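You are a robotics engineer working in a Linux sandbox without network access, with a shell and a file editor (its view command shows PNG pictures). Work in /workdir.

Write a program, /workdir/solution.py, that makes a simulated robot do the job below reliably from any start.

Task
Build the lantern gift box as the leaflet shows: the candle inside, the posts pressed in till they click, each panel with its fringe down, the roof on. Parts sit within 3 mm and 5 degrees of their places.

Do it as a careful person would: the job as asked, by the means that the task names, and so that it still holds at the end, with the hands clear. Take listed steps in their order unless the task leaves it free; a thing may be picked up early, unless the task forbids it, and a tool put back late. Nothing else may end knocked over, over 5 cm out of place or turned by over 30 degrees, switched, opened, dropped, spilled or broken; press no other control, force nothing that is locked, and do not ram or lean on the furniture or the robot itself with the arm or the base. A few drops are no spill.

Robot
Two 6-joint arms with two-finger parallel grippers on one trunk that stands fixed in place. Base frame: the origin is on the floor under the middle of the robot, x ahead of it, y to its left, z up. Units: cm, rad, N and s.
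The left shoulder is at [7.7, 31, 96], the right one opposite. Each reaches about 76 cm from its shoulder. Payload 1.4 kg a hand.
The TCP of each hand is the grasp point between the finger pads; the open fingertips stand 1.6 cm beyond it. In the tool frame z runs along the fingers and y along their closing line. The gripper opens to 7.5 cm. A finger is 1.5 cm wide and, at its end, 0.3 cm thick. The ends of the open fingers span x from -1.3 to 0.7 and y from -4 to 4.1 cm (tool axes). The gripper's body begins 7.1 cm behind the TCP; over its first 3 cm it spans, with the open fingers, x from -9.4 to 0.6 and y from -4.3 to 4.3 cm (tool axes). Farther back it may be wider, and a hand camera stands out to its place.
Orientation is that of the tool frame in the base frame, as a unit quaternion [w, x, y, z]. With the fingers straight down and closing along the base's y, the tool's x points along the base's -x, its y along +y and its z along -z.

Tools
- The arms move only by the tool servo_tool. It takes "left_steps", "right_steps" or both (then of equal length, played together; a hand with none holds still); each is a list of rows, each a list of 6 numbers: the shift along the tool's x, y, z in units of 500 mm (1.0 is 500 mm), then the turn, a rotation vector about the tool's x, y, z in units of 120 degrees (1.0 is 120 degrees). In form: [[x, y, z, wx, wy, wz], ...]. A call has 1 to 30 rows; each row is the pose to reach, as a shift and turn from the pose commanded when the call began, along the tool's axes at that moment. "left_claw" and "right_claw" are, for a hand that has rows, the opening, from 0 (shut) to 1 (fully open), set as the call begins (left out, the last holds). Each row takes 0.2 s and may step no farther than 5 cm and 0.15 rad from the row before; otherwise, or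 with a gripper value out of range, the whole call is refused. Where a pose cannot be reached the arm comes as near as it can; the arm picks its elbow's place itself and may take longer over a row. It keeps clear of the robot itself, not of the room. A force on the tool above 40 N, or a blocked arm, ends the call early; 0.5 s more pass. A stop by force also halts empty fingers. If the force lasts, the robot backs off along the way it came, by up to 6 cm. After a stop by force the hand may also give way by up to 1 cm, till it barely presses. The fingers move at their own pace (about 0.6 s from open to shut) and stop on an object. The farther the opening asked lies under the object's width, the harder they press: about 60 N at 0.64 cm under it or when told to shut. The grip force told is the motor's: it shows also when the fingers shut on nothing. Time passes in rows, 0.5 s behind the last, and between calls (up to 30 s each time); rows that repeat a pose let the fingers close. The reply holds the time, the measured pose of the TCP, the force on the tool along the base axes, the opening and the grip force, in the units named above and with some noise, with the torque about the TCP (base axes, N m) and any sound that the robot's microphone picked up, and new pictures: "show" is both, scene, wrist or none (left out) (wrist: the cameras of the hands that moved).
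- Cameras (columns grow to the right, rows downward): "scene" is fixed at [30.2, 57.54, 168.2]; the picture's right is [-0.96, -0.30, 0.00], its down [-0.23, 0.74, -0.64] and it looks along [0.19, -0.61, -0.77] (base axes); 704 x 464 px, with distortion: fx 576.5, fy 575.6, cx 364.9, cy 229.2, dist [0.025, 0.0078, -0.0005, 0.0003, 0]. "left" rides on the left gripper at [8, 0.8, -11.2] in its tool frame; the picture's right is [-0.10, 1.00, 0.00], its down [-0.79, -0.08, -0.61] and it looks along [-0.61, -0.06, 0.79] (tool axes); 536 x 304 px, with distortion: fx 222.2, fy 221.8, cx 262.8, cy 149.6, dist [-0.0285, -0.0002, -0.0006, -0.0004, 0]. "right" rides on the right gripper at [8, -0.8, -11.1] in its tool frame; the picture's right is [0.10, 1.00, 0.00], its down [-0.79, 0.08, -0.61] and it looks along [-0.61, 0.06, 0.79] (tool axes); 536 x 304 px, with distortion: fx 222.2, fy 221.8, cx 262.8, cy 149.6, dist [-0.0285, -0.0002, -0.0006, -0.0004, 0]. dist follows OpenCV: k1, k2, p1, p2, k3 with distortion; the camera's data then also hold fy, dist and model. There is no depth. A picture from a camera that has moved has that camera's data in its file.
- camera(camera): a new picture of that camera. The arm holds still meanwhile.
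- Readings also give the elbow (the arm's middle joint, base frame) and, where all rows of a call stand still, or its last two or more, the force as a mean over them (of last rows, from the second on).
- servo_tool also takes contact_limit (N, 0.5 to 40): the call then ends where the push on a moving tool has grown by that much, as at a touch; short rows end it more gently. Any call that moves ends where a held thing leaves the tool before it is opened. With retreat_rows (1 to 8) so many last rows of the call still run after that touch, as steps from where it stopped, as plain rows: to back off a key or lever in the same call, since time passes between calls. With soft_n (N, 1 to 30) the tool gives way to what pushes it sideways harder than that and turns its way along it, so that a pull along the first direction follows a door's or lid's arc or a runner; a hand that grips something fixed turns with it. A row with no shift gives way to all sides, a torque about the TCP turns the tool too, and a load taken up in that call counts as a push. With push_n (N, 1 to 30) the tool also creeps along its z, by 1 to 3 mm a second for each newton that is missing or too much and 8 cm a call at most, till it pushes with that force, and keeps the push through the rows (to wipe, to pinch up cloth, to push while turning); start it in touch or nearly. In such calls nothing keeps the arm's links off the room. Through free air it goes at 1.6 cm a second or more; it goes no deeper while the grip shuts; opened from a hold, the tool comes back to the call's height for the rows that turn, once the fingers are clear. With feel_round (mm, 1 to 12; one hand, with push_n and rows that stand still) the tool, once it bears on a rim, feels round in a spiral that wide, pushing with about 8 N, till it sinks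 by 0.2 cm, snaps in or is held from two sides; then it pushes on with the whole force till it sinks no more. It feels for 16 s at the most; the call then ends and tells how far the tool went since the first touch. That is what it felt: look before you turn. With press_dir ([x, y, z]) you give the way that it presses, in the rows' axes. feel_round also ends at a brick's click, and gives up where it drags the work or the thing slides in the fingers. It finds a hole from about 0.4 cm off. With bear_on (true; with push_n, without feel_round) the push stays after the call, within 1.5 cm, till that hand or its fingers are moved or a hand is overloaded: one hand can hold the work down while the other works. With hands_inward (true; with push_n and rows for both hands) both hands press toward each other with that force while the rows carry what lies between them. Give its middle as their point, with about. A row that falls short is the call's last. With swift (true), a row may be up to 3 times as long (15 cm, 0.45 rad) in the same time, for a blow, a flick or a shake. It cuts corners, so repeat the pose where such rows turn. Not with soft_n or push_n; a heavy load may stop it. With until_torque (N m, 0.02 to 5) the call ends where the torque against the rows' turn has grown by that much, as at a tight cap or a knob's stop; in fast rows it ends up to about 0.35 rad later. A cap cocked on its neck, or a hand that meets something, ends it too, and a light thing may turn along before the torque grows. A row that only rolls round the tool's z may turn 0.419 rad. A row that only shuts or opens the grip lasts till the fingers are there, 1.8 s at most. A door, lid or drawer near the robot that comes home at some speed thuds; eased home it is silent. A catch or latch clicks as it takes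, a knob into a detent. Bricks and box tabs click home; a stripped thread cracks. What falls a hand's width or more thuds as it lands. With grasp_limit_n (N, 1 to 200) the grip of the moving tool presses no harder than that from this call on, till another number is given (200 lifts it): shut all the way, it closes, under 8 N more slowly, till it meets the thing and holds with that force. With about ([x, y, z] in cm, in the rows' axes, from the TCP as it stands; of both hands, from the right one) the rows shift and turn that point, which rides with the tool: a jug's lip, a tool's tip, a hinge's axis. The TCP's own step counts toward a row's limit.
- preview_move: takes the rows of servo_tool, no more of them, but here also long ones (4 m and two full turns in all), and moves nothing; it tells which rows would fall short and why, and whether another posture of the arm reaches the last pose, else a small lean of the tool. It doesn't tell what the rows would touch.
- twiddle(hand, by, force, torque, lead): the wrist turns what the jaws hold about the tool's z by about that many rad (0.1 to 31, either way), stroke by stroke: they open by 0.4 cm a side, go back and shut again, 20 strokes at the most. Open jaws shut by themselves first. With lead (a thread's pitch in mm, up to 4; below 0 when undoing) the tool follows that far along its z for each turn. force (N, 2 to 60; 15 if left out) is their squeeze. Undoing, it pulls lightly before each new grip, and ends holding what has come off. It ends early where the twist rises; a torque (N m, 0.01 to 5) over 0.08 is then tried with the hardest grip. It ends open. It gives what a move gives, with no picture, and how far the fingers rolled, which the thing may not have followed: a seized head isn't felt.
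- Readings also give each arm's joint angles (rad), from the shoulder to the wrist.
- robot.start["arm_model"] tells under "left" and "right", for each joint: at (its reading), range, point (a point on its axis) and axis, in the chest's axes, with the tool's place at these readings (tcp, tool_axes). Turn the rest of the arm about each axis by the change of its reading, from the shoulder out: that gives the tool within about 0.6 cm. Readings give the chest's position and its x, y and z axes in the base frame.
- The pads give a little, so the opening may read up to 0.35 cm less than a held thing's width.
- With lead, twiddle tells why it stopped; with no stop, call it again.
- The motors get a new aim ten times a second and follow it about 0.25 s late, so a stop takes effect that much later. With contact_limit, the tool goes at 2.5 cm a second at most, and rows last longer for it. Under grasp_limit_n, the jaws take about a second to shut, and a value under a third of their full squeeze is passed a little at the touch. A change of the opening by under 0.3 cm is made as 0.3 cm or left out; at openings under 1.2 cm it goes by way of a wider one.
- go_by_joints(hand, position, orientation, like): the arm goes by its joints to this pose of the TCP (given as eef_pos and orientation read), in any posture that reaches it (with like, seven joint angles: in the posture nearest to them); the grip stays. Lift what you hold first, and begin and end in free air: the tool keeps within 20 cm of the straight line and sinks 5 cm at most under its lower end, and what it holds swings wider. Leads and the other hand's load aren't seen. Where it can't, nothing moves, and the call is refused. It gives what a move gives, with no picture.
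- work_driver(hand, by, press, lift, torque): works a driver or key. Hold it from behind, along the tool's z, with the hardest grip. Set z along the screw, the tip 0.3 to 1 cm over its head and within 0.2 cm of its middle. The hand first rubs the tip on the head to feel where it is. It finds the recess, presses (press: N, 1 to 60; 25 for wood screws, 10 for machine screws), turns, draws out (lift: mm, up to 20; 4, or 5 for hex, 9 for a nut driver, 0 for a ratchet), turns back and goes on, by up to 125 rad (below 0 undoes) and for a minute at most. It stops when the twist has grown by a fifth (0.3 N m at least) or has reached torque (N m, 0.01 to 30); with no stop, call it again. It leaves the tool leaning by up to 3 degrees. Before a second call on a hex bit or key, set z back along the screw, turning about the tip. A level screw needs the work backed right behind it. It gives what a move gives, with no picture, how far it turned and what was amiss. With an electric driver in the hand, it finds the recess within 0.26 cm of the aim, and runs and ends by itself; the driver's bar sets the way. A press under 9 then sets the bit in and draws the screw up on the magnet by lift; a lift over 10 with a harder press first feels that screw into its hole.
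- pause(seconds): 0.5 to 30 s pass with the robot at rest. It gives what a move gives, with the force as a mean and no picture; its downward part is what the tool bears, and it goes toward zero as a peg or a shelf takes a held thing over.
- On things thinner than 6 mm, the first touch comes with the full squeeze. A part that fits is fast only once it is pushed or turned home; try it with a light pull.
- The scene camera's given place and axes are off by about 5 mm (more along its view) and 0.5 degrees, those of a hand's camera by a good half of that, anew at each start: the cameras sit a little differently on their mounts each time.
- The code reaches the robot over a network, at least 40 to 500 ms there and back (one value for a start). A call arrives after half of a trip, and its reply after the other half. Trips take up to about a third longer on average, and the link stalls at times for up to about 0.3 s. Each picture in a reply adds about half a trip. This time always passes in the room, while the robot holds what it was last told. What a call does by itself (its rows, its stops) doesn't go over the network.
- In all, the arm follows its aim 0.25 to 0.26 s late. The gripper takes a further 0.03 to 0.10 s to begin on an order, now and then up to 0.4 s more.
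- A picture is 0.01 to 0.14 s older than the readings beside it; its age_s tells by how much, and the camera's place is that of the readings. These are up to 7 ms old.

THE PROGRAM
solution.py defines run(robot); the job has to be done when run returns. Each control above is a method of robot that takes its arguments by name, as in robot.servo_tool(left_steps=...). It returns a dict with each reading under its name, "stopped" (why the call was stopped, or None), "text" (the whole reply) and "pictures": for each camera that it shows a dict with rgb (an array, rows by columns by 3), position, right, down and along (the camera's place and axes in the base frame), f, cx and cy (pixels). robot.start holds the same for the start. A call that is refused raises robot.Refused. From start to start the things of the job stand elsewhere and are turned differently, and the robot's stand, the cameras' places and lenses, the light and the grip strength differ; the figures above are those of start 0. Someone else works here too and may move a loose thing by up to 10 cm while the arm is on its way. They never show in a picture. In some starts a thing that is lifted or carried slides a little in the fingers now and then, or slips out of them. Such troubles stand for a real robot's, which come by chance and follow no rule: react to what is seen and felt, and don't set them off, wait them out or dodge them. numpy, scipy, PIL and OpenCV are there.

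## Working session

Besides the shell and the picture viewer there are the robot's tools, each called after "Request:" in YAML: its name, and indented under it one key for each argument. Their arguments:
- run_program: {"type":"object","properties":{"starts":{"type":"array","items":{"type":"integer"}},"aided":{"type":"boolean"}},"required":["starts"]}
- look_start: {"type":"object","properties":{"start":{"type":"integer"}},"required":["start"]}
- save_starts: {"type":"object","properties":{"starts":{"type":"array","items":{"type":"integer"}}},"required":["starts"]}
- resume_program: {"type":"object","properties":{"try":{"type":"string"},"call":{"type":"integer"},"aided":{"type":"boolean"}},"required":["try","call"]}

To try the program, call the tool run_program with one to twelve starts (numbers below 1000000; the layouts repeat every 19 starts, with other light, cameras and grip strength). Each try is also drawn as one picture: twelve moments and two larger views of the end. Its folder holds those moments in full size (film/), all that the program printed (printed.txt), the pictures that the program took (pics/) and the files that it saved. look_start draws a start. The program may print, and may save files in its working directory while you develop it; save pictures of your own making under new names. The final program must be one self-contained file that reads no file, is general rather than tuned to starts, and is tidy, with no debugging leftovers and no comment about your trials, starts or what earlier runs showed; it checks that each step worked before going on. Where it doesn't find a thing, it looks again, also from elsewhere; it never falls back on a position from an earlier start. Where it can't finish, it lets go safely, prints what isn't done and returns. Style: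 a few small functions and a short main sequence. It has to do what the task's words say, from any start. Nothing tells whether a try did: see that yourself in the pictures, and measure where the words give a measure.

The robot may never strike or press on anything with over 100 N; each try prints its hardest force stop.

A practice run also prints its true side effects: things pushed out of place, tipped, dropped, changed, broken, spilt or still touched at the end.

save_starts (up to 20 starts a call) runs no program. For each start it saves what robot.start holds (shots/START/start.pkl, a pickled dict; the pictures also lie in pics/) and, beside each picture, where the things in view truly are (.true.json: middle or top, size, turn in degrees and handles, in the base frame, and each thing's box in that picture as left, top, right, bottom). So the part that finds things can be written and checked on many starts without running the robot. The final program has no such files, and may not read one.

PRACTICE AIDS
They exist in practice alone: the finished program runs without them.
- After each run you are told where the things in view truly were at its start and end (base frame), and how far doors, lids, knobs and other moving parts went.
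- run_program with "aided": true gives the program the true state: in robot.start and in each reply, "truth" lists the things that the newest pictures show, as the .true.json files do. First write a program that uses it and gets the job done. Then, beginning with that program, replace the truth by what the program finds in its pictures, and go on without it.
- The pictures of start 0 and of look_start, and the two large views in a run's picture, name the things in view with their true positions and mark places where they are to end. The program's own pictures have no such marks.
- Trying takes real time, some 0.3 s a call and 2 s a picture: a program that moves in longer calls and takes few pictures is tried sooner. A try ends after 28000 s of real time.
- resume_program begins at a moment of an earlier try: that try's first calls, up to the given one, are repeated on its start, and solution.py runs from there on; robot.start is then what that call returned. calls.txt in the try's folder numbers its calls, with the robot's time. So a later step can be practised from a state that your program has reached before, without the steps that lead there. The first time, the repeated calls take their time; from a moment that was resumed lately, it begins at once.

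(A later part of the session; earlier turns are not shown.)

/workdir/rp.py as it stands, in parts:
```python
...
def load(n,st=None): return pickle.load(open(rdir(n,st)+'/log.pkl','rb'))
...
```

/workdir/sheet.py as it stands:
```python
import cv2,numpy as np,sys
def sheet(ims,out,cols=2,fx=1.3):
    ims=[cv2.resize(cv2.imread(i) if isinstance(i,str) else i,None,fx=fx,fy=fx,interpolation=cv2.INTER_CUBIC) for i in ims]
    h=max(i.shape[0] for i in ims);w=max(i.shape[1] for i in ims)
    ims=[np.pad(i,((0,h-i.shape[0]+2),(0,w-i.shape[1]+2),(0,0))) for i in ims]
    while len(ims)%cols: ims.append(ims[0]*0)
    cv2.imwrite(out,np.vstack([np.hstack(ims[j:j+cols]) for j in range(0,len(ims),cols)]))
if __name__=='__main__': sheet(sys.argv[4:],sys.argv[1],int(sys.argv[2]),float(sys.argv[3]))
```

View /tmp/s1944.png

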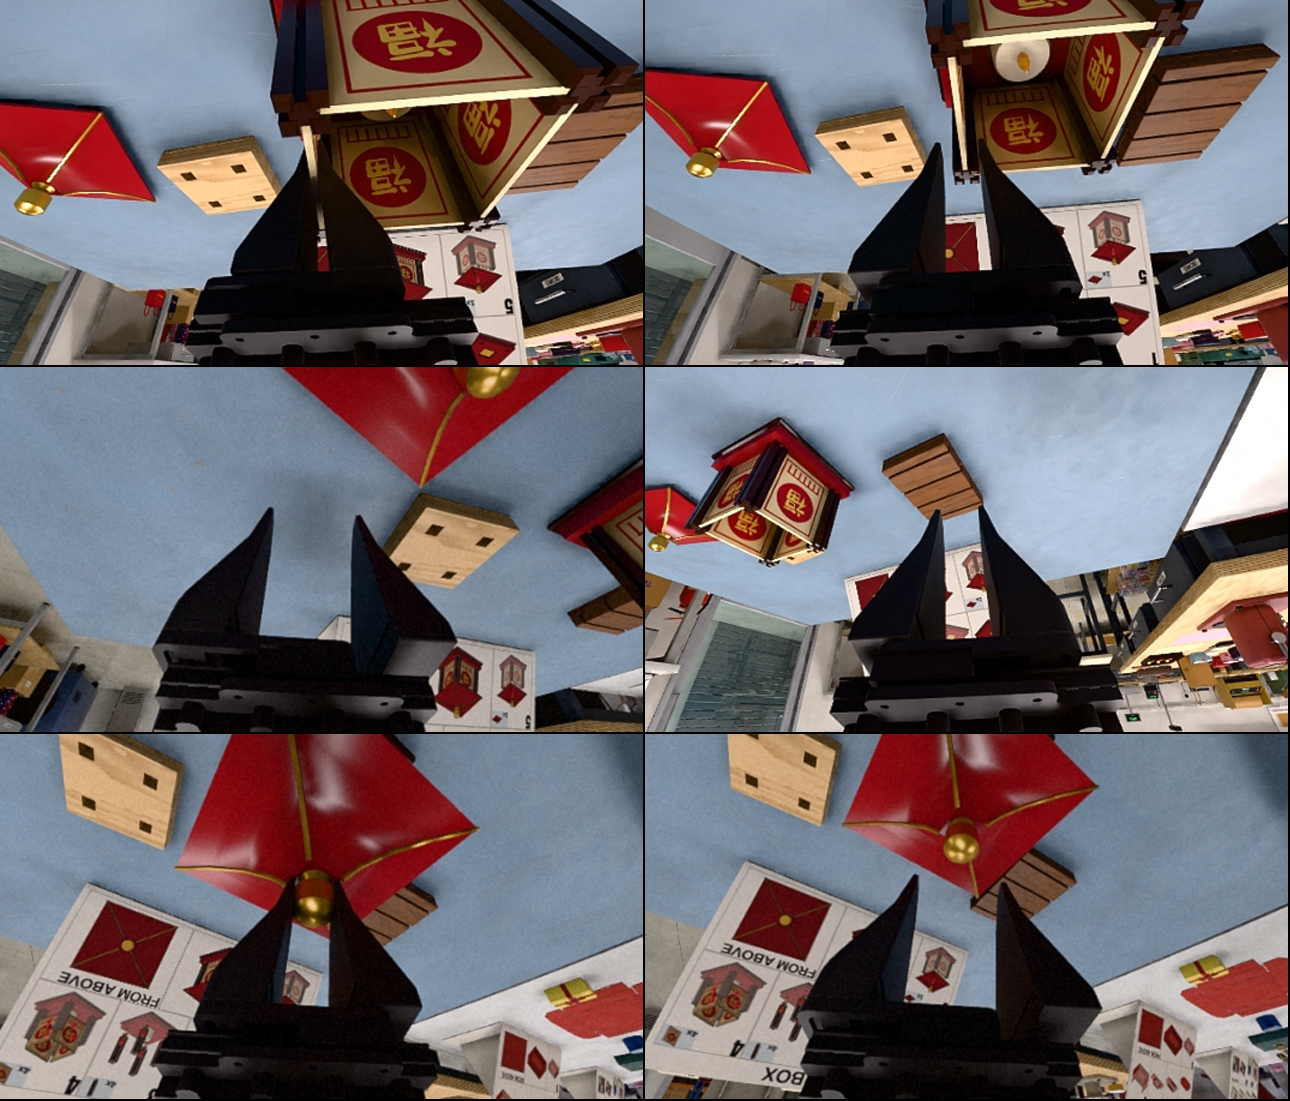

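Request:
run_program:
  starts: [1948,1949,1950,1951,1952,1953,1954,1955,1956,1971]
  aided: false

```text
start 1948: the program ran to its end; ended at 650 s after 304 calls; force stops 0; side effects: none; picture: runs/047_start1948/film.png
truly, at the start (base frame, cm): lantern base middle [52.0, 9.5, 75.2], turned 33.0 degrees; battery candle middle [51.0, 46.1, 76.8], turned -34.0 degrees; lantern panel middle [44.0, 29.2, 79.6], turned -105.0 degrees; lantern panel middle [47.6, 28.3, 79.6], turned -105.0 degrees; lantern panel middle [51.1, 27.3, 79.6], turned -105.0 degrees; lantern panel middle [54.7, 26.4, 79.6], turned -105.0 degrees; lantern roof middle [60.2, -33.5, 77.5], turned 65.0 degrees; lantern post middle [47.1, -6.9, 80.5], turned -76.0 degrees; lantern post middle [52.5, -5.6, 80.5], turned -76.0 degrees; lantern post middle [48.4, -12.3, 80.5], turned -76.0 degrees; lantern post middle [53.8, -11.0, 80.5], turned -76.0 degrees; panel rack middle [49.3, 27.8, 75.2], turned -105.0 degrees; yellow gift soap middle [44.0, 76.5, 75.6], turned 0.0 degrees
truly, at the end (base frame, cm): lantern base middle [33.3, -0.6, 75.2], turned 0.0 degrees; battery candle middle [33.4, -0.6, 78.5], turned -56.0 degrees; lantern panel middle [33.4, 4.0, 81.2], turned 180.0 degrees; lantern panel middle [28.8, -0.6, 81.2], turned 90.0 degrees; lantern panel middle [33.3, -5.3, 81.2], turned 180.0 degrees; lantern panel middle [38.0, -0.7, 81.2], turned 90.0 degrees; lantern roof middle [33.3, -0.7, 89.1], turned 90.0 degrees; lantern post middle [28.7, -5.2, 80.7], turned 0.0 degrees; lantern post middle [37.9, -5.2, 80.7], turned 0.0 degrees; lantern post middle [38.0, 4.0, 80.7], turned 0.0 degrees; lantern post middle [28.8, 4.0, 80.7], turned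 0.0 degrees; yellow gift soap middle [44.0, 76.5, 75.6], turned 0.0 degrees; panel rack middle [49.1, 27.9, 75.2], turned -105.0 degrees
truly, parts that move: red gift tray right inner wall turns from 90 (shut) to 0 (open) degrees: 0 at the start, 0 to 0 on the way, 0 at the end; red gift tray right wall top turns from 90 (shut) to 0 (open) degrees: 0 at the start, 0 to 0 on the way, 0 at the end
The lantern is built.

start 1949: the program ran to its end; ended at 659 s after 314 calls; force stops 0; side effects: none; picture: runs/047_start1949/film.png
truly, at the start (base frame, cm): lantern base middle [54.2, 4.1, 75.2], turned -51.0 degrees; battery candle middle [47.8, 47.0, 76.8], turned 62.0 degrees; lantern panel middle [40.3, 21.3, 79.6], turned -68.0 degrees; lantern panel middle [43.7, 22.7, 79.6], turned -68.0 degrees; lantern panel middle [47.1, 24.1, 79.6], turned -68.0 degrees; lantern panel middle [50.6, 25.4, 79.6], turned -68.0 degrees; lantern roof middle [57.5, -36.6, 77.5], turned 99.0 degrees; lantern post middle [49.6, -10.6, 80.5], turned -98.0 degrees; lantern post middle [55.1, -11.3, 80.5], turned -98.0 degrees; lantern post middle [48.8, -16.1, 80.5], turned -98.0 degrees; lantern post middle [54.4, -16.9, 80.5], turned -98.0 degrees; post stand middle [52.0, -13.7, 75.1], turned -98.0 degrees; yellow gift soap middle [39.0, 71.5, 75.6], turned 0.0 degrees; panel rack middle [45.4, 23.4, 75.2], turned -68.0 degrees
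truly, at the end (base frame, cm): lantern base middle [36.1, 0.0, 75.2], turned -90.0 degrees; battery candle middle [36.1, -0.1, 78.5], turned -49.0 degrees; lantern panel middle [36.0, 4.6, 81.2], turned 0.0 degrees; lantern panel middle [31.4, 0.0, 81.2], turned -90.0 degrees; lantern panel middle [36.1, -4.6, 81.2], turned 0.0 degrees; lantern panel middle [40.7, 0.0, 81.2], turned -90.0 degrees; lantern roof middle [36.1, -0.1, 89.1], turned -180.0 degrees; lantern post middle [40.6, 4.6, 80.7], turned -180.0 degrees; lantern post middle [31.5, -4.6, 80.7], turned 0.0 degrees; lantern post middle [40.7, -4.6, 80.7], turned -90.0 degrees; lantern post middle [31.4, 4.6, 80.7], turned 0.0 degrees; yellow gift soap middle [39.0, 71.5, 75.6], turned 0.0 degrees; red gift tray right inner wall middle [37.0, 81.7, 74.1], turned to 0.0 degrees (shut 90.0, open 0.0); red gift tray right front ear middle [27.4, 87.0, 74.1], turned to 0.0 degrees (shut 90.0, open 0.0); red gift tray right wall top middle [37.0, 84.5, 74.1], turned to 0.0 degrees (shut 90.0, open 0.0); panel rack middle [45.1, 23.3, 75.2], turned -68.0 degrees
truly, parts that move: red gift tray right inner wall turns from 90 (shut) to 0 (open) degrees: 0 at the start, 0 to 0 on the way, 0 at the end; red gift tray right front ear turns from 90 (shut) to 0 (open) degrees: 0 at the start, 0 to 0 on the way, 0 at the end; red gift tray right wall top turns from 90 (shut) to 0 (open) degrees: 0 at the start, 0 to 0 on the way, 0 at the end; red gift tray right back ear turns from 90 (shut) to 0 (open) degrees: 0 at the start, 0 to 0 on the way, 0 at the end
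The candle missed its seat.
The candle missed its seat.
The lantern is built.

start 1950: the program ran to its end; ended at 752 s after 316 calls; force stops 0; side effects: none; picture: runs/047_start1950/film.png
truly, at the start (base frame, cm): lantern base middle [46.7, -5.0, 75.2], turned -5.0 degrees; battery candle middle [61.0, 18.4, 76.8], turned 91.0 degrees; lantern panel middle [40.5, 14.5, 79.6], turned -77.0 degrees; lantern panel middle [44.1, 15.3, 79.6], turned -77.0 degrees; lantern panel middle [47.7, 16.1, 79.6], turned -77.0 degrees; lantern panel middle [51.3, 17.0, 79.6], turned -77.0 degrees; lantern roof middle [65.5, -4.8, 77.5], turned 5.0 degrees; lantern post middle [54.2, -18.2, 80.5], turned -117.0 degrees; lantern post middle [59.1, -20.7, 80.5], turned -117.0 degrees; lantern post middle [51.6, -23.1, 80.5], turned -117.0 degrees; lantern post middle [56.6, -25.7, 80.5], turned -117.0 degrees; post stand middle [55.4, -21.9, 75.1], turned -117.0 degrees; yellow gift soap middle [44.0, 66.5, 75.6], turned 0.0 degrees; panel rack middle [45.9, 15.7, 75.2], turned -77.0 degrees; red gift tray right inner wall middle [42.0, 76.7, 74.1], turned to 0.0 degrees (shut 90.0, open 0.0)
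truly, at the end (base frame, cm): lantern base middle [34.2, -3.0, 75.2], turned 1.0 degrees; battery candle middle [34.2, -3.1, 78.5], turned 40.0 degrees; lantern panel middle [34.0, 1.6, 81.2], turned 1.0 degrees; lantern panel middle [29.6, -3.1, 81.2], turned -89.0 degrees; lantern panel middle [34.3, -7.6, 81.2], turned 1.0 degrees; lantern panel middle [38.8, -2.9, 81.2], turned -89.0 degrees; lantern roof middle [34.2, -3.0, 89.1], turned 2.0 degrees; lantern post middle [38.9, -7.5, 80.7], turned -89.0 degrees; lantern post middle [29.7, -7.7, 80.7], turned 1.0 degrees; lantern post middle [38.7, 1.7, 80.7], turned -89.0 degrees; lantern post middle [29.5, 1.5, 80.7], turned 1.0 degrees; yellow gift soap middle [44.0, 66.5, 75.6], turned 0.0 degrees; red gift tray right front ear middle [32.4, 82.0, 74.1], turned to 0.0 degrees (shut 90.0, open 0.0); red gift tray right inner wall middle [42.0, 76.7, 74.1], turned to 0.0 degrees (shut 90.0, open 0.0); red gift tray right wall top middle [42.0, 79.5, 74.1], turned to 0.0 degrees (shut 90.0, open 0.0)
truly, parts that move: red gift tray right inner wall turns from 90 (shut) to 0 (open) degrees: 0 at the start, 0 to 0 on the way, 0 at the end; red gift tray right front ear turns from 90 (shut) to 0 (open) degrees: 0 at the start, 0 to 0 on the way, 0 at the end; red gift tray right wall top turns from 90 (shut) to 0 (open) degrees: 0 at the start, 0 to 0 on the way, 0 at the end; red gift tray right outer wall turns from 90 (shut) to 0 (open) degrees: 0 at the start, 0 to 0 on the way, 0 at the end
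The panel missed its seat.
The lantern is built.

start 1951: the program ran to its end; ended at 796 s after 328 calls; force stops 0; side effects: none; picture: runs/047_start1951/film.png
truly, at the start (base frame, cm): lantern base middle [41.6, 4.3, 75.2], turned 178.0 degrees; battery candle middle [58.7, 30.3, 76.8], turned 28.0 degrees; lantern panel middle [40.5, 27.2, 79.6], turned -118.0 degrees; lantern panel middle [43.7, 25.5, 79.6], turned -118.0 degrees; lantern panel middle [47.0, 23.8, 79.6], turned -118.0 degrees; lantern panel middle [50.3, 22.0, 79.6], turned -118.0 degrees; lantern roof middle [41.9, -30.4, 77.5], turned 146.0 degrees; lantern post middle [63.5, 0.3, 80.5], turned -94.0 degrees; lantern post middle [69.1, -0.1, 80.5], turned -94.0 degrees; lantern post middle [63.1, -5.3, 80.5], turned -94.0 degrees; lantern post middle [68.7, -5.7, 80.5], turned -94.0 degrees; panel rack middle [45.4, 24.6, 75.2], turned -118.0 degrees; yellow gift soap middle [44.0, 76.5, 75.6], turned 0.0 degrees; post stand middle [66.1, -2.7, 75.1], turned -94.0 degrees
truly, at the end (base frame, cm): lantern base middle [37.7, 7.4, 75.2], turned -180.0 degrees; battery candle middle [37.6, 7.3, 78.5], turned 37.0 degrees; lantern panel middle [37.6, 11.9, 81.2], turned -180.0 degrees; lantern panel middle [33.1, 7.3, 81.2], turned 90.0 degrees; lantern panel middle [37.7, 2.8, 81.2], turned -180.0 degrees; lantern panel middle [42.3, 7.3, 81.2], turned 90.0 degrees; lantern roof middle [37.7, 7.3, 89.1], turned -179.0 degrees; lantern post middle [42.3, 12.0, 80.7], turned 0.0 degrees; lantern post middle [42.3, 2.8, 80.7], turned -89.0 degrees; lantern post middle [33.1, 2.7, 80.7], turned 2.0 degrees; lantern post middle [33.1, 11.9, 80.7], turned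 1.0 degrees; panel rack middle [45.2, 24.7, 75.2], turned -117.0 degrees
Trouble: the base has moved.
The panel missed its seat.
The lantern is built.

start 1952: the program ran to its end; ended at 619 s after 302 calls; force stops 0; side effects: none; picture: runs/047_start1952/film.png
truly, at the start (base frame, cm): lantern base middle [52.0, 9.1, 75.2], turned -173.0 degrees; battery candle middle [68.2, 34.4, 76.8], turned -138.0 degrees; lantern panel middle [47.4, 31.7, 79.6], turned -118.0 degrees; lantern panel middle [50.6, 29.9, 79.6], turned -118.0 degrees; lantern panel middle [53.9, 28.2, 79.6], turned -118.0 degrees; lantern panel middle [57.2, 26.4, 79.6], turned -118.0 degrees; lantern roof middle [52.6, -26.3, 77.5], turned -46.0 degrees; lantern post middle [50.3, -6.6, 80.5], turned -80.0 degrees; lantern post middle [55.8, -5.7, 80.5], turned -80.0 degrees; lantern post middle [51.2, -12.2, 80.5], turned -80.0 degrees; lantern post middle [56.7, -11.2, 80.5], turned -80.0 degrees; post stand middle [53.5, -8.9, 75.1], turned -80.0 degrees; panel rack middle [52.3, 29.1, 75.2], turned -118.0 degrees; yellow gift soap middle [44.0, 76.5, 75.6], turned 0.0 degrees
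truly, at the end (base frame, cm): lantern base middle [33.3, -4.6, 75.2], turned 90.0 degrees; lantern panel middle [37.9, -4.5, 81.2], turned 90.0 degrees; lantern panel middle [33.2, 0.0, 81.2], turned -180.0 degrees; lantern panel middle [28.7, -4.6, 81.2], turned 90.0 degrees; lantern panel middle [33.3, -9.2, 81.2], turned -180.0 degrees; lantern roof middle [33.4, -4.5, 89.1], turned 0.0 degrees; lantern post middle [37.9, -9.1, 80.7], turned 0.0 degrees; lantern post middle [28.7, -9.2, 80.7], turned 0.0 degrees; lantern post middle [37.9, 0.1, 80.7], turned -90.0 degrees; lantern post middle [28.7, 0.0, 80.7], turned 1.0 degrees; panel rack middle [52.1, 29.1, 75.2], turned -118.0 degrees
The lantern is built.

start 1953: the program ran to its end; ended at 628 s after 295 calls; force stops 0; side effects: none; picture: runs/047_start1953/film.png
truly, at the start (base frame, cm): lantern base middle [51.7, 7.8, 75.2], turned 112.0 degrees; battery candle middle [54.2, 41.5, 76.8], turned -39.0 degrees; lantern panel middle [39.7, 24.6, 79.6], turned -75.0 degrees; lantern panel middle [43.3, 25.5, 79.6], turned -75.0 degrees; lantern panel middle [46.9, 26.5, 79.6], turned -75.0 degrees; lantern panel middle [50.5, 27.5, 79.6], turned -75.0 degrees; lantern roof middle [34.4, -23.1, 77.5], turned -25.0 degrees; lantern post middle [52.7, -8.1, 80.5], turned -63.0 degrees; lantern post middle [57.7, -5.5, 80.5], turned -63.0 degrees; lantern post middle [55.3, -13.1, 80.5], turned -63.0 degrees; lantern post middle [60.3, -10.5, 80.5], turned -63.0 degrees; panel rack middle [45.1, 26.0, 75.2], turned -75.0 degrees; yellow gift soap middle [44.0, 76.5, 75.6], turned 0.0 degrees
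truly, at the end (base frame, cm): lantern base middle [36.5, 0.6, 75.2], turned 91.0 degrees; battery candle middle [36.4, 0.6, 78.5], turned -62.0 degrees; lantern panel middle [36.4, 5.2, 81.2], turned 1.0 degrees; lantern panel middle [31.9, 0.5, 81.2], turned -89.0 degrees; lantern panel middle [36.6, -4.0, 81.2], turned 1.0 degrees; lantern panel middle [41.1, 0.6, 81.2], turned -89.0 degrees; lantern roof middle [36.5, 0.6, 89.1], turned 1.0 degrees; lantern post middle [41.0, 5.2, 80.7], turned 0.0 degrees; lantern post middle [41.1, -4.0, 80.7], turned -1.0 degrees; lantern post middle [31.8, 5.1, 80.7], turned 0.0 degrees; lantern post middle [31.9, -4.1, 80.7], turned 0.0 degrees; panel rack middle [44.9, 26.0, 75.2], turned -75.0 degrees
The panel missed its seat.
The lantern is built.

start 1954: the program ran to its end; ended at 698 s after 341 calls; force stops 0; side effects: none; picture: runs/047_start1954/film.png
truly, at the start (base frame, cm): lantern base middle [48.8, -3.4, 75.2], turned -25.0 degrees; battery candle middle [50.1, 33.9, 76.8], turned -12.0 degrees; lantern panel middle [51.6, 18.1, 79.6], turned -104.0 degrees; lantern panel middle [55.2, 17.2, 79.6], turned -104.0 degrees; lantern panel middle [58.8, 16.3, 79.6], turned -104.0 degrees; lantern panel middle [62.4, 15.3, 79.6], turned -104.0 degrees; lantern roof middle [50.6, -39.0, 77.5], turned -29.0 degrees; lantern post middle [48.4, -16.6, 80.5], turned -92.0 degrees; lantern post middle [54.0, -16.7, 80.5], turned -92.0 degrees; lantern post middle [48.3, -22.2, 80.5], turned -92.0 degrees; lantern post middle [53.8, -22.3, 80.5], turned -92.0 degrees; yellow gift soap middle [39.0, 66.5, 75.6], turned 0.0 degrees; red gift tray right inner wall middle [37.0, 76.7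, 74.1], turned to 0.0 degrees (shut 90.0, open 0.0); red gift tray right wall top middle [37.0, 79.5, 74.1], turned to 0.0 degrees (shut 90.0, open 0.0); panel rack middle [57.0, 16.7, 75.2], turned -104.0 degrees; red gift tray right front ear middle [27.4, 82.0, 74.1], turned to 0.0 degrees (shut 90.0, open 0.0)
truly, at the end (base frame, cm): lantern base middle [36.4, 0.0, 75.2], turned 0.0 degrees; battery candle middle [36.4, 0.1, 78.5], turned -4.0 degrees; lantern panel middle [40.9, 0.0, 81.2], turned 90.0 degrees; lantern panel middle [36.3, 4.6, 81.2], turned 0.0 degrees; lantern panel middle [31.8, 0.0, 81.2], turned -90.0 degrees; lantern panel middle [36.4, -4.7, 81.2], turned 0.0 degrees; lantern roof middle [36.4, -0.1, 89.1], turned 1.0 degrees; lantern post middle [31.8, -4.6, 80.7], turned 0.0 degrees; lantern post middle [31.7, 4.6, 80.7], turned 0.0 degrees; lantern post middle [41.0, -4.6, 80.7], turned 0.0 degrees; lantern post middle [40.9, 4.6, 80.7], turned 0.0 degrees; yellow gift soap middle [39.0, 66.5, 75.6], turned 0.0 degrees; red gift tray right inner wall middle [37.0, 76.7, 74.1], turned to 0.0 degrees (shut 90.0, open 0.0); red gift tray right front ear middle [27.4, 82.0, 74.1], turned to 0.0 degrees (shut 90.0, open 0.0); red gift tray right wall top middle [37.0, 79.5, 74.1], turned to 0.0 degrees (shut 90.0, open 0.0); red gift tray right outer wall middle [37.0, 82.3, 74.1], turned to 0.0 degrees (shut 90.0, open 0.0)
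truly, parts that move: red gift tray right inner wall turns from 90 (shut) to 0 (open) degrees: 0 at the start, 0 to 0 on the way, 0 at the end; red gift tray right wall top turns from 90 (shut) to 0 (open) degrees: 0 at the start, 0 to 0 on the way, 0 at the end; red gift tray right front ear turns from 90 (shut) to 0 (open) degrees: 0 at the start, 0 to 0 on the way, 0 at the end; red gift tray right outer wall turns from 90 (shut) to 0 (open) degrees: 0 at the start, 0 to 0 on the way, 0 at the end
The panel missed its seat.
The lantern is built.

start 1955: the program ran to its end; ended at 773 s after 341 calls; force stops 0; side effects: none; picture: runs/047_start1955/film.png
truly, at the start (base frame, cm): lantern base middle [52.6, 0.9, 75.2], turned 176.0 degrees; battery candle middle [37.4, 26.8, 76.8], turned -2.0 degrees; lantern panel middle [52.0, 16.0, 79.6], turned -69.0 degrees; lantern panel middle [55.5, 17.3, 79.6], turned -69.0 degrees; lantern panel middle [58.9, 18.6, 79.6], turned -69.0 degrees; lantern panel middle [62.4, 20.0, 79.6], turned -69.0 degrees; lantern roof middle [41.0, -38.8, 77.5], turned -151.0 degrees; lantern post middle [45.7, -14.4, 80.5], turned -103.0 degrees; lantern post middle [51.2, -15.7, 80.5], turned -103.0 degrees; lantern post middle [44.4, -19.8, 80.5], turned -103.0 degrees; lantern post middle [49.9, -21.1, 80.5], turned -103.0 degrees; post stand middle [47.8, -17.7, 75.1], turned -103.0 degrees; yellow gift soap middle [39.0, 66.5, 75.6], turned 0.0 degrees; red gift tray right inner wall middle [37.0, 76.7, 74.1], turned to 0.0 degrees (shut 90.0, open 0.0); red gift tray right wall top middle [37.0, 79.5, 74.1], turned to 0.0 degrees (shut 90.0, open 0.0); panel rack middle [57.2, 18.0, 75.2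], turned -69.0 degrees
truly, at the end (base frame, cm): lantern base middle [34.7, -1.1, 75.2], turned 90.0 degrees; battery candle middle [34.7, -1.2, 78.5], turned -85.0 degrees; lantern panel middle [34.6, -5.8, 81.2], turned -1.0 degrees; lantern panel middle [39.3, -1.1, 81.2], turned -90.0 degrees; lantern panel middle [34.7, 3.4, 81.2], turned 0.0 degrees; lantern panel middle [30.1, -1.1, 81.2], turned -90.0 degrees; lantern roof middle [34.7, -1.1, 89.1], turned -90.0 degrees; lantern post middle [30.1, 3.5, 80.7], turned -90.0 degrees; lantern post middle [39.2, -5.8, 80.7], turned -90.0 degrees; lantern post middle [30.0, -5.7, 80.7], turned 0.0 degrees; lantern post middle [39.3, 3.4, 80.7], turned -1.0 degrees
truly, parts that move: red gift tray right inner wall turns from 90 (shut) to 0 (open) degrees: 0 at the start, 0 to 0 on the way, 0 at the end; red gift tray right wall top turns from 90 (shut) to 0 (open) degrees: 0 at the start, 0 to 0 on the way, 0 at the end; red gift tray right front ear turns from 90 (shut) to 0 (open) degrees: 0 at the start, 0 to 0 on the way, 0 at the end; red gift tray right outer wall turns from 90 (shut) to 0 (open) degrees: 0 at the start, 0 to 0 on the way, 0 at the end
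The panel missed its seat.
Trouble: the roof slipped out.
The lantern is built.

start 1956: the program ran to its end; ended at 667 s after 303 calls; force stops 0; side effects: none; picture: runs/047_start1956/film.png
truly, at the start (base frame, cm): lantern base middle [68.0, -7.3, 75.2], turned -85.0 degrees; battery candle middle [51.5, -11.9, 76.8], turned 79.0 degrees; lantern panel middle [45.8, 10.9, 79.6], turned -74.0 degrees; lantern panel middle [49.4, 11.9, 79.6], turned -74.0 degrees; lantern panel middle [52.9, 12.9, 79.6], turned -74.0 degrees; lantern panel middle [56.5, 13.8, 79.6], turned -74.0 degrees; lantern roof middle [60.1, -44.7, 77.5], turned -171.0 degrees; lantern post middle [45.5, -23.4, 80.5], turned -59.0 degrees; lantern post middle [50.3, -20.5, 80.5], turned -59.0 degrees; lantern post middle [48.3, -28.2, 80.5], turned -59.0 degrees; lantern post middle [53.2, -25.4, 80.5], turned -59.0 degrees; yellow gift soap middle [49.0, 61.5, 75.6], turned 0.0 degrees; red gift tray right inner wall middle [47.0, 71.7, 74.1], turned to 0.0 degrees (shut 90.0, open 0.0); post stand middle [49.3, -24.4, 75.1], turned -59.0 degrees; red gift tray right front ear middle [37.4, 77.0, 74.1], turned to 0.0 degrees (shut 90.0, open 0.0); panel rack middle [51.1, 12.4, 75.2], turned -74.0 degrees
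truly, at the end (base frame, cm): lantern base middle [34.7, 0.6, 75.2], turned 0.0 degrees; battery candle middle [34.8, 0.7, 78.5], turned 146.0 degrees; lantern panel middle [30.2, 0.6, 81.2], turned -90.0 degrees; lantern panel middle [34.7, -4.0, 81.2], turned 0.0 degrees; lantern panel middle [39.4, 0.6, 81.2], turned -90.0 degrees; lantern panel middle [34.7, 5.2, 81.2], turned 0.0 degrees; lantern roof middle [34.8, 0.7, 89.1], turned -90.0 degrees; lantern post middle [30.1, -4.0, 80.7], turned 0.0 degrees; lantern post middle [39.3, 5.2, 80.7], turned 0.0 degrees; lantern post middle [39.3, -4.0, 80.7], turned 0.0 degrees; lantern post middle [30.1, 5.2, 80.7], turned 0.0 degrees; yellow gift soap middle [49.0, 61.5, 75.6], turned 0.0 degrees; red gift tray right front ear middle [37.4, 77.0, 74.1], turned to 0.0 degrees (shut 90.0, open 0.0); red gift tray right inner wall middle [47.0, 71.7, 74.1], turned to 0.0 degrees (shut 90.0, open 0.0); red gift tray right wall top middle [47.0, 74.5, 74.1], turned to 0.0 degrees (shut 90.0, open 0.0); red gift tray right outer wall middle [47.0, 77.3, 74.1], turned to 0.0 degrees (shut 90.0, open 0.0)
truly, parts that move: red gift tray right inner wall turns from 90 (shut) to 0 (open) degrees: 0 at the start, 0 to 0 on the way, 0 at the end; red gift tray right front ear turns from 90 (shut) to 0 (open) degrees: 0 at the start, 0 to 0 on the way, 0 at the end; red gift tray right wall top turns from 90 (shut) to 0 (open) degrees: 0 at the start, 0 to 0 on the way, 0 at the end; red gift tray right outer wall turns from 90 (shut) to 0 (open) degrees: 0 at the start, 0 to 0 on the way, 0 at the end
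The panel missed its seat.
The lantern is built.

start 1971: the program ran to its end; ended at 660 s after 314 calls; force stops 0; side effects: none; picture: runs/047_start1971/film.png
truly, at the start (base frame, cm): lantern base middle [52.0, 9.1, 75.2], turned -173.0 degrees; battery candle middle [68.2, 34.4, 76.8], turned -138.0 degrees; lantern panel middle [47.4, 31.7, 79.6], turned -118.0 degrees; lantern panel middle [50.6, 29.9, 79.6], turned -118.0 degrees; lantern panel middle [53.9, 28.2, 79.6], turned -118.0 degrees; lantern panel middle [57.2, 26.4, 79.6], turned -118.0 degrees; lantern roof middle [52.6, -26.3, 77.5], turned -46.0 degrees; lantern post middle [50.3, -6.6, 80.5], turned -80.0 degrees; lantern post middle [55.8, -5.7, 80.5], turned -80.0 degrees; lantern post middle [51.2, -12.2, 80.5], turned -80.0 degrees; lantern post middle [56.7, -11.2, 80.5], turned -80.0 degrees; panel rack middle [52.3, 29.1, 75.2], turned -118.0 degrees; yellow gift soap middle [44.0, 76.5, 75.6], turned 0.0 degrees
truly, at the end (base frame, cm): lantern base middle [33.1, 4.5, 75.2], turned 91.0 degrees; battery candle middle [33.1, 4.5, 78.5], turned 169.0 degrees; lantern panel middle [37.7, 4.6, 81.2], turned 90.0 degrees; lantern panel middle [33.1, 9.1, 81.2], turned -179.0 degrees; lantern panel middle [28.5, 4.5, 81.2], turned 91.0 degrees; lantern panel middle [33.1, -0.1, 81.2], turned -179.0 degrees; lantern roof middle [33.1, 4.5, 89.1], turned 1.0 degrees; lantern post middle [28.5, 9.1, 80.7], turned 0.0 degrees; lantern post middle [28.5, -0.1, 80.7], turned 0.0 degrees; lantern post middle [37.7, 9.2, 80.7], turned 0.0 degrees; lantern post middle [37.7, 0.0, 80.7], turned 0.0 degrees
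The lantern is built.
```

```bash
cd /workdir && for s in 1952 1955; do echo $s; ls runs/047_start$s/pics/*.png | tail -32 | xargs -n1 basename | tr '\n' ' '; echo; done; tail -60 runs/047_start1955/calls.txt | cut -c1-200; grep -il thud runs/04[67]_*/calls.txt runs/04[67]_*/printed.txt
```

```text
1952
251_left.png 253_left.png 256_left.png 259_left.png 263_left.png 265_left.png 267_left.png 269_left.png 272_left.png 276_left.png 278_left.png 281_right.png 286_left.png 290_left.png 293_left.png 296_left.png 300_left.png 303_left.png 305_left.png 308_left.png 310_left.png 314_left.png 317_left.png 321_left.png 326_right.png 328_right.png 330_right.png 333_right.png 336_right.png 339_right.png 342_right.png 345_right.png 
1955
296_left.png 299_left.png 305_left.png 308_left.png 310_left.png 312_left.png 315_left.png 318_left.png 320_left.png 322_left.png 324_left.png 327_left.png 331_right.png 337_left.png 339_left.png 342_left.png 345_left.png 351_right.png 353_right.png 355_right.png 357_right.png 360_right.png 364_right.png 366_scene.png 369_right.png 371_right.png 373_right.png 376_right.png 378_right.png 381_right.png 384_right.png 388_right.png 
282 641.5 s servo_tool
283 643.2 s servo_tool
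284 650.1 s servo_tool
285 651.5 s servo_tool
286 652.6 s servo_tool
287 659.9 s servo_tool
288 661.3 s servo_tool
289 663.4 s servo_tool
290 665.7 s servo_tool
291 666.7 s servo_tool
292 669.5 s servo_tool
293 670.5 s servo_tool
294 673.4 s servo_tool
295 677.9 s servo_tool
296 678.9 s servo_tool
297 680.6 s servo_tool
298 682.5 s servo_tool
299 683.6 s servo_tool
300 686.0 s servo_tool
301 692.9 s servo_tool
302 695.1 s servo_tool
303 700.0 s servo_tool
304 701.0 s servo_tool
305 703.5 s servo_tool
306 704.6 s servo_tool
307 707.1 s servo_tool
308 708.2 s servo_tool
309 710.0 s servo_tool
310 711.0 s servo_tool
311 712.5 s servo_tool
312 714.0 s servo_tool
313 715.0 s servo_tool
314 717.0 s servo_tool
315 718.3 s servo_tool
316 720.1 s servo_tool
317 721.2 s servo_tool
318 724.4 s servo_tool
319 724.8 s camera
320 727.5 s servo_tool
321 732.5 s servo_tool
322 733.5 s servo_tool
323 736.0 s servo_tool
324 737.0 s servo_tool
325 739.0 s servo_tool
326 740.0 s servo_tool
327 741.7 s servo_tool
328 743.2 s servo_tool
329 744.2 s servo_tool
330 750.1 s servo_tool
331 751.1 s servo_tool
332 753.7 s servo_tool
333 755.9 s servo_tool
334 757.0 s servo_tool
335 758.9 s servo_tool
336 760.1 s servo_tool
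337 761.1 s servo_tool
338 762.6 s servo_tool
339 764.5 s servo_tool
340 765.5 s servo_tool
341 772.6 s servo_tool
```

View /workdir/runs/047_start1955/film.png

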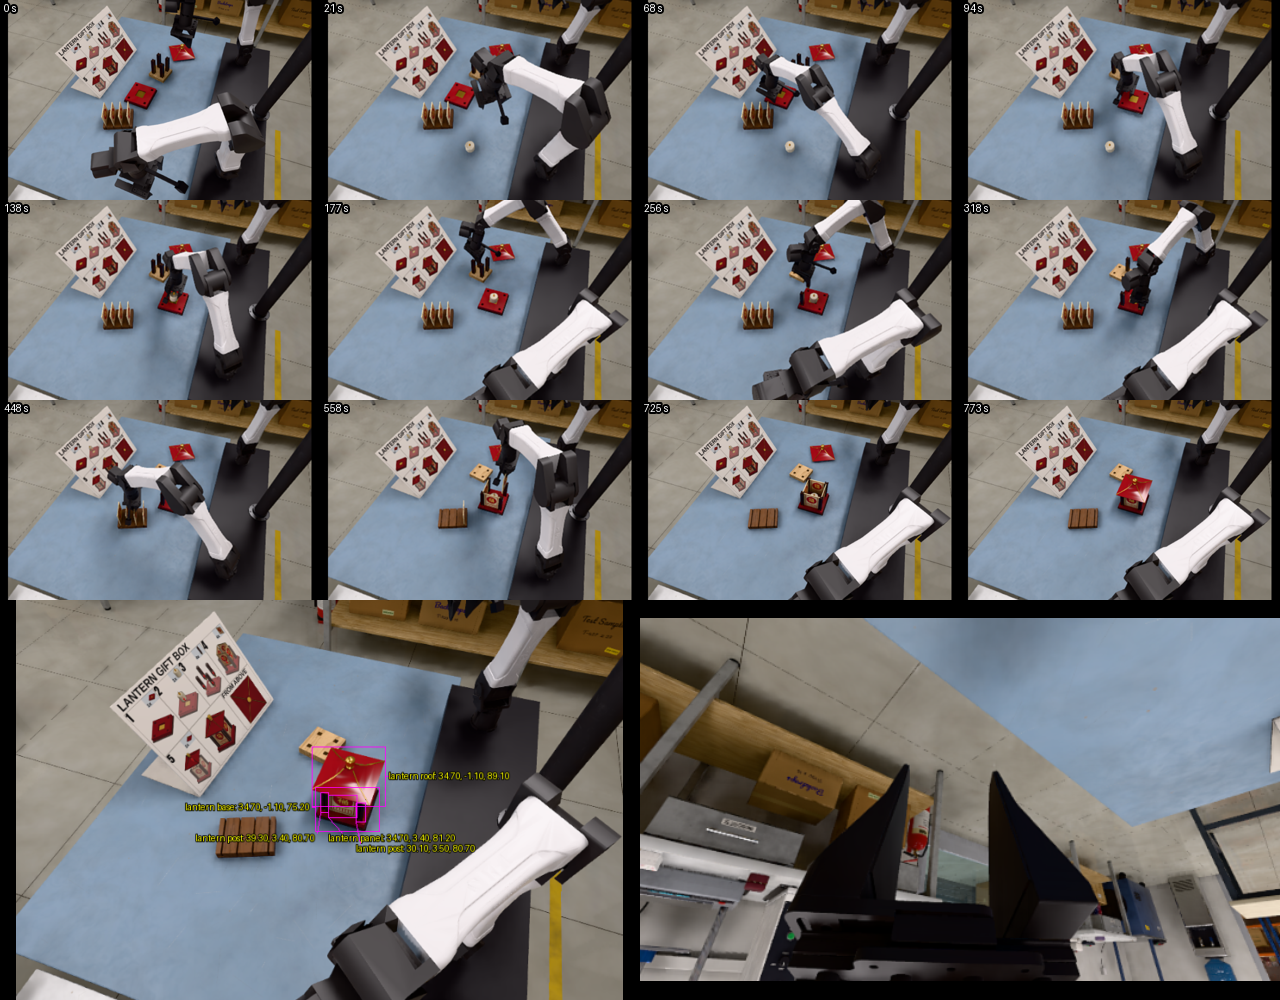

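```bash
cd /workdir && cat runs/047_start1952/pics/321_left.json | head -40 | tr -d '\n' | cut -c1-600; echo; cat > /tmp/pick.py <<'E'
import glob,json,os,cv2,numpy as np,sys
sys.path.insert(0,'/workdir')
from sheet import sheet
for run in ('046','047'):
    ims=[]
    for d in sorted(glob.glob(f'/workdir/runs/{run}_start*')):
        fs=[f for f in sorted(glob.glob(d+'/pics/*.png')) if 'scene' not in f]
        best=None
        # the last picture with much cream/yellow panel area and the camera near the lantern
        for f in fs[::-1]:
            j=json.load(open(f[:-4]+'.json'))
            p=np.array(j['position'],float)
            if abs(p).max()<5: p=p*100
            im=cv2.imread(f)
            hsv=cv2.cvtColor(im,cv2.COLOR_BGR2HSV)
            red=((hsv[...,0]<6)|(hsv[...,0]>170))&(hsv[...,1]>150)&(hsv[...,2]>50)
            cream=(hsv[...,0]>10)&(hsv[...,0]<30)&(hsv[...,1]>70)&(hsv[...,2]>40)
            sub=(slice(0,150),slice(150,400))
            if np.hypot(p[0]-35,p[1])<16 and cream[sub].mean()>.15 and red[sub].mean()<.3:
                best=f;break
        im=cv2.imread(best)[:200,90:450].copy()
        cv2.putText(im,d[-4:]+' '+os.path.basename(best)[:3],(3,190),0,.55,(0,255,0),2)
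        ims.append(im)
    sheet(ims,f'/tmp/in_{run}.png',3,1.25)
E
python3 /tmp/pick.py
```

```text
{"position": [20.31, -8.89, 94.56], "right": [0.0526, 0.998, 0.0353], "down": [0.3688, -0.0524, 0.9281], "along": [0.928, -0.0359, -0.3708], "f": 222.2, "cx": 262.8, "cy": 149.6, "fy": 221.8, "dist": [-0.0285, -0.0002, -0.0006, -0.0004, 0], "model": "radial", "age_s": 0.123}
```

View /tmp/in_047.png

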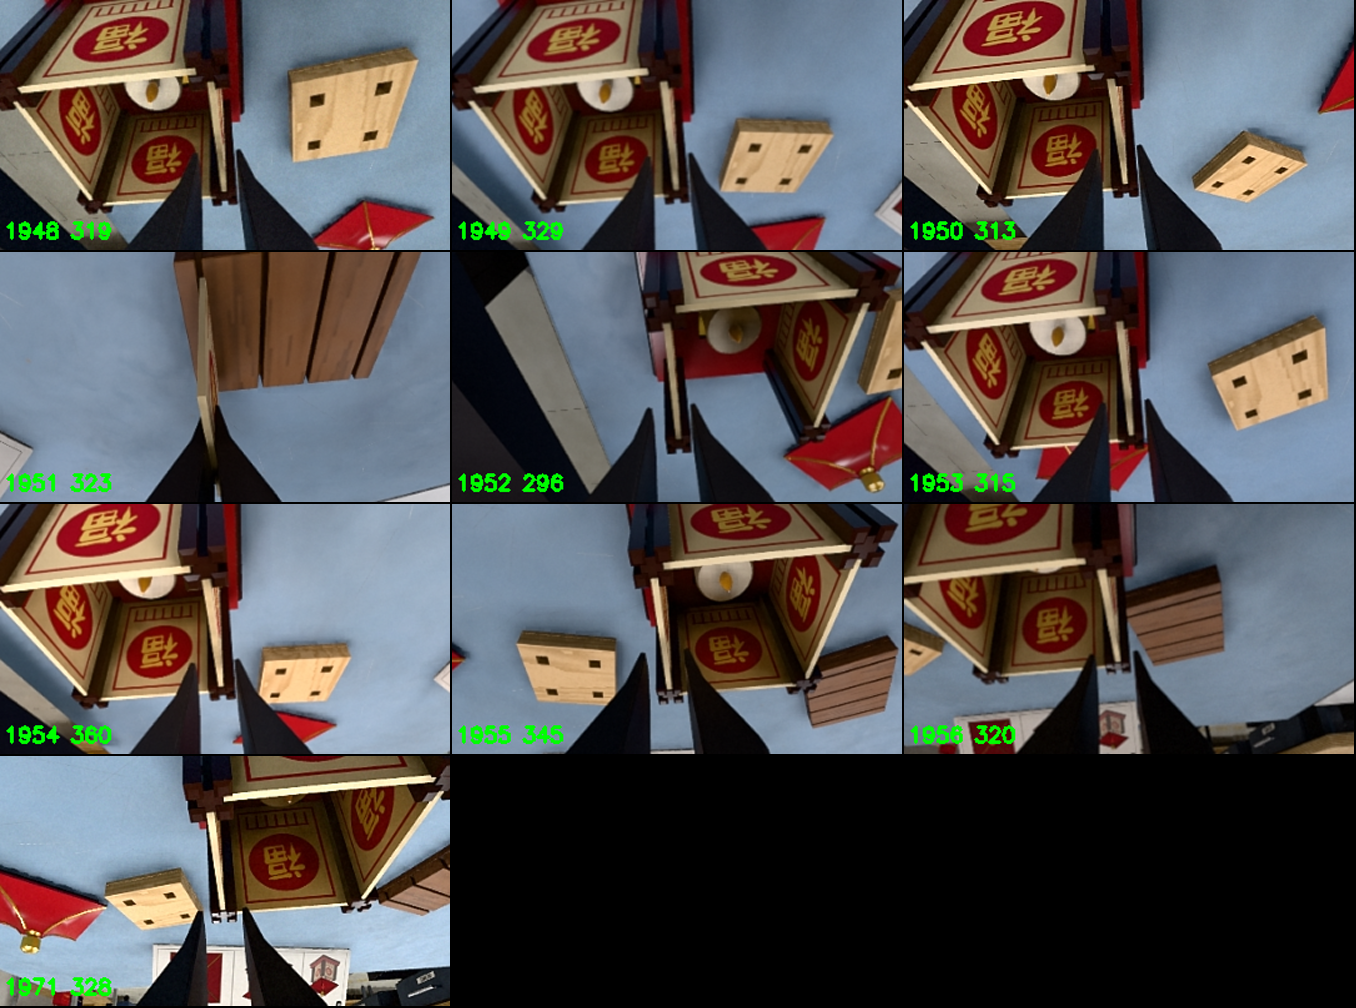

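View /tmp/in_046.png

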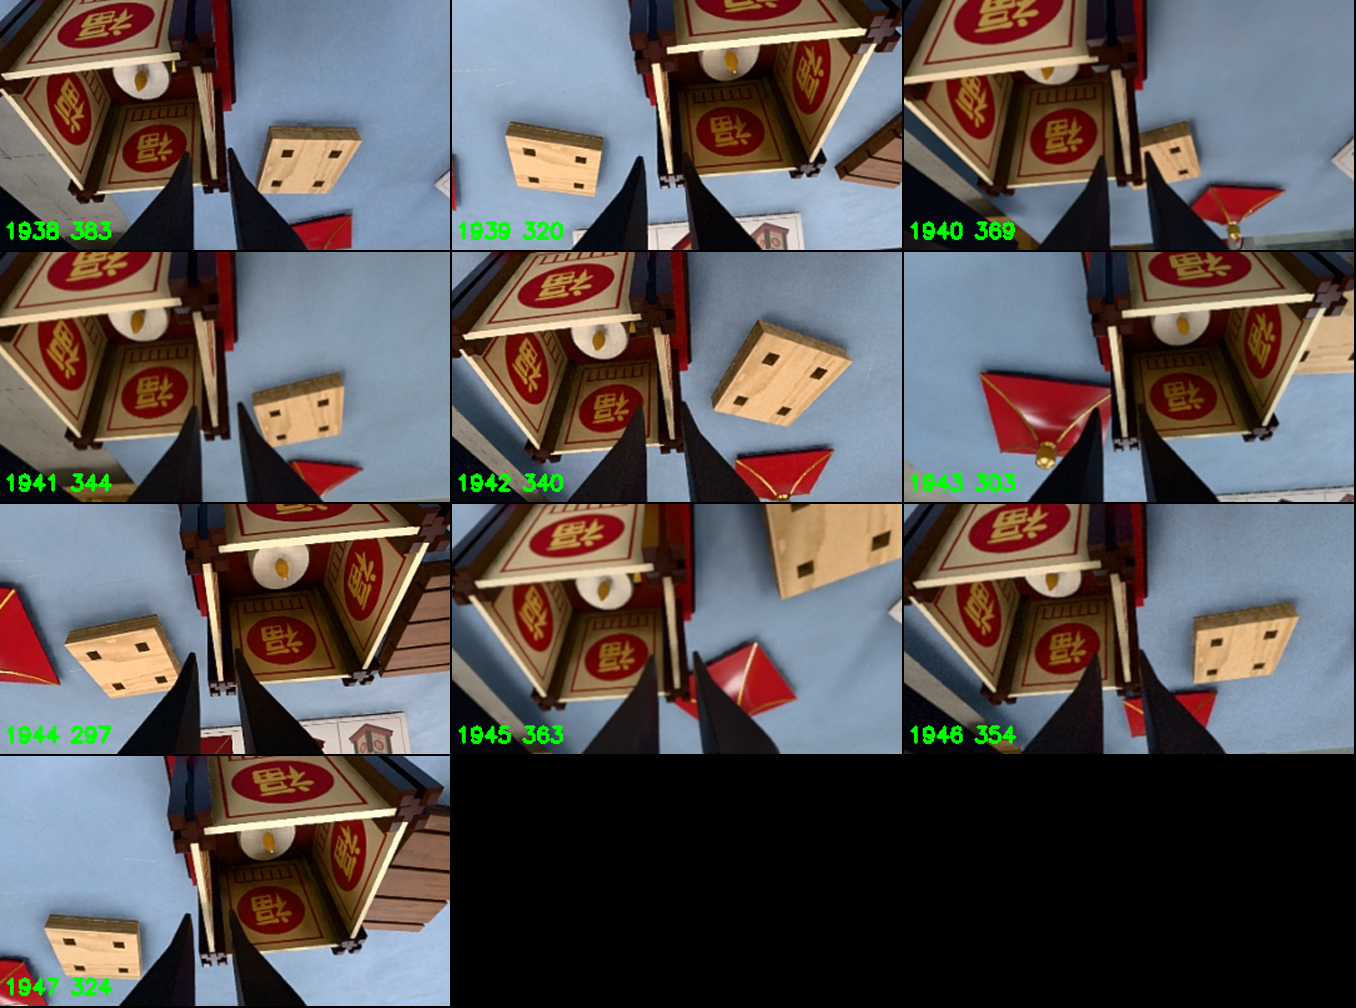

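```bash
cd /workdir && cat runs/04[67]_*/printed.txt | sort | uniq -c; md5sum solution.py runs/047_start1971/solution.py runs/046_start1938/solution.py; grep -nE "open\(|truth|imwrite|imread|pickle|np\.(load|save)|import os|import sys" solution.py; python3 -m py_compile solution.py && echo compiles; tail -45 solution.py
```

```text
      3 The candle missed its seat.
     20 The lantern is built.
     12 The panel missed its seat.
      4 The post missed its seat.
      1 Trouble: the base has moved.
      1 Trouble: the roof has moved.
      2 Trouble: the roof slipped out.
600b27454aea655aa6e2d6e1da33a90b  solution.py
600b27454aea655aa6e2d6e1da33a90b  runs/047_start1971/solution.py
600b27454aea655aa6e2d6e1da33a90b  runs/046_start1938/solution.py
compiles

# ---------------------------------------------------------------- the job

def advance(bench, source):
    """Makes the next move for a source, or carries on with the one that is begun. Returns the part that it took."""
    for thing in [bench.base, source] + source.parts:
        bench.locate(thing.root())
    begun = [arm.move for arm in bench.arms if arm.load]
    move = begun[0] if begun else choose(bench, source)
    move.action(bench, move)
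    return move.part


def finish(bench, source):
    """Brings the base to its work place, or installs the parts of another source."""
    for _ in range(len(source.parts) + 5):
        if persist(bench, lambda: advance(bench, source)) in source.parts and not bench.left(source):
            return
    raise Trouble(f'the {source.kind} does not get within reach')


def build(bench):
    bench.rest()
    bench.look()
    for arm in bench.arms:
        bench.survey(arm, LOOKOUTS[:3])
    for thing in bench.loose:
        bench.locate(thing)
    for kind in ('base', *ORDER):
        finish(bench, getattr(bench, kind))


def run(robot):
    bench = Bench(robot)
    try:
        build(bench)
        print('The lantern is built.')
    except (Trouble, robot.Refused) as trouble:
        missing = [part.kind for kind in ORDER for part in bench.left(getattr(bench, kind))]
        print(f'Stopped: {trouble}. Not done: {", ".join(missing)}.')
    for arm, let_go in product(bench.arms, (put_back, put_aside)):
        with suppress(Trouble, robot.Refused):
            persist(bench, lambda: arm.load and let_go(bench, arm))
    with suppress(Trouble, robot.Refused):
        bench.rest()
```

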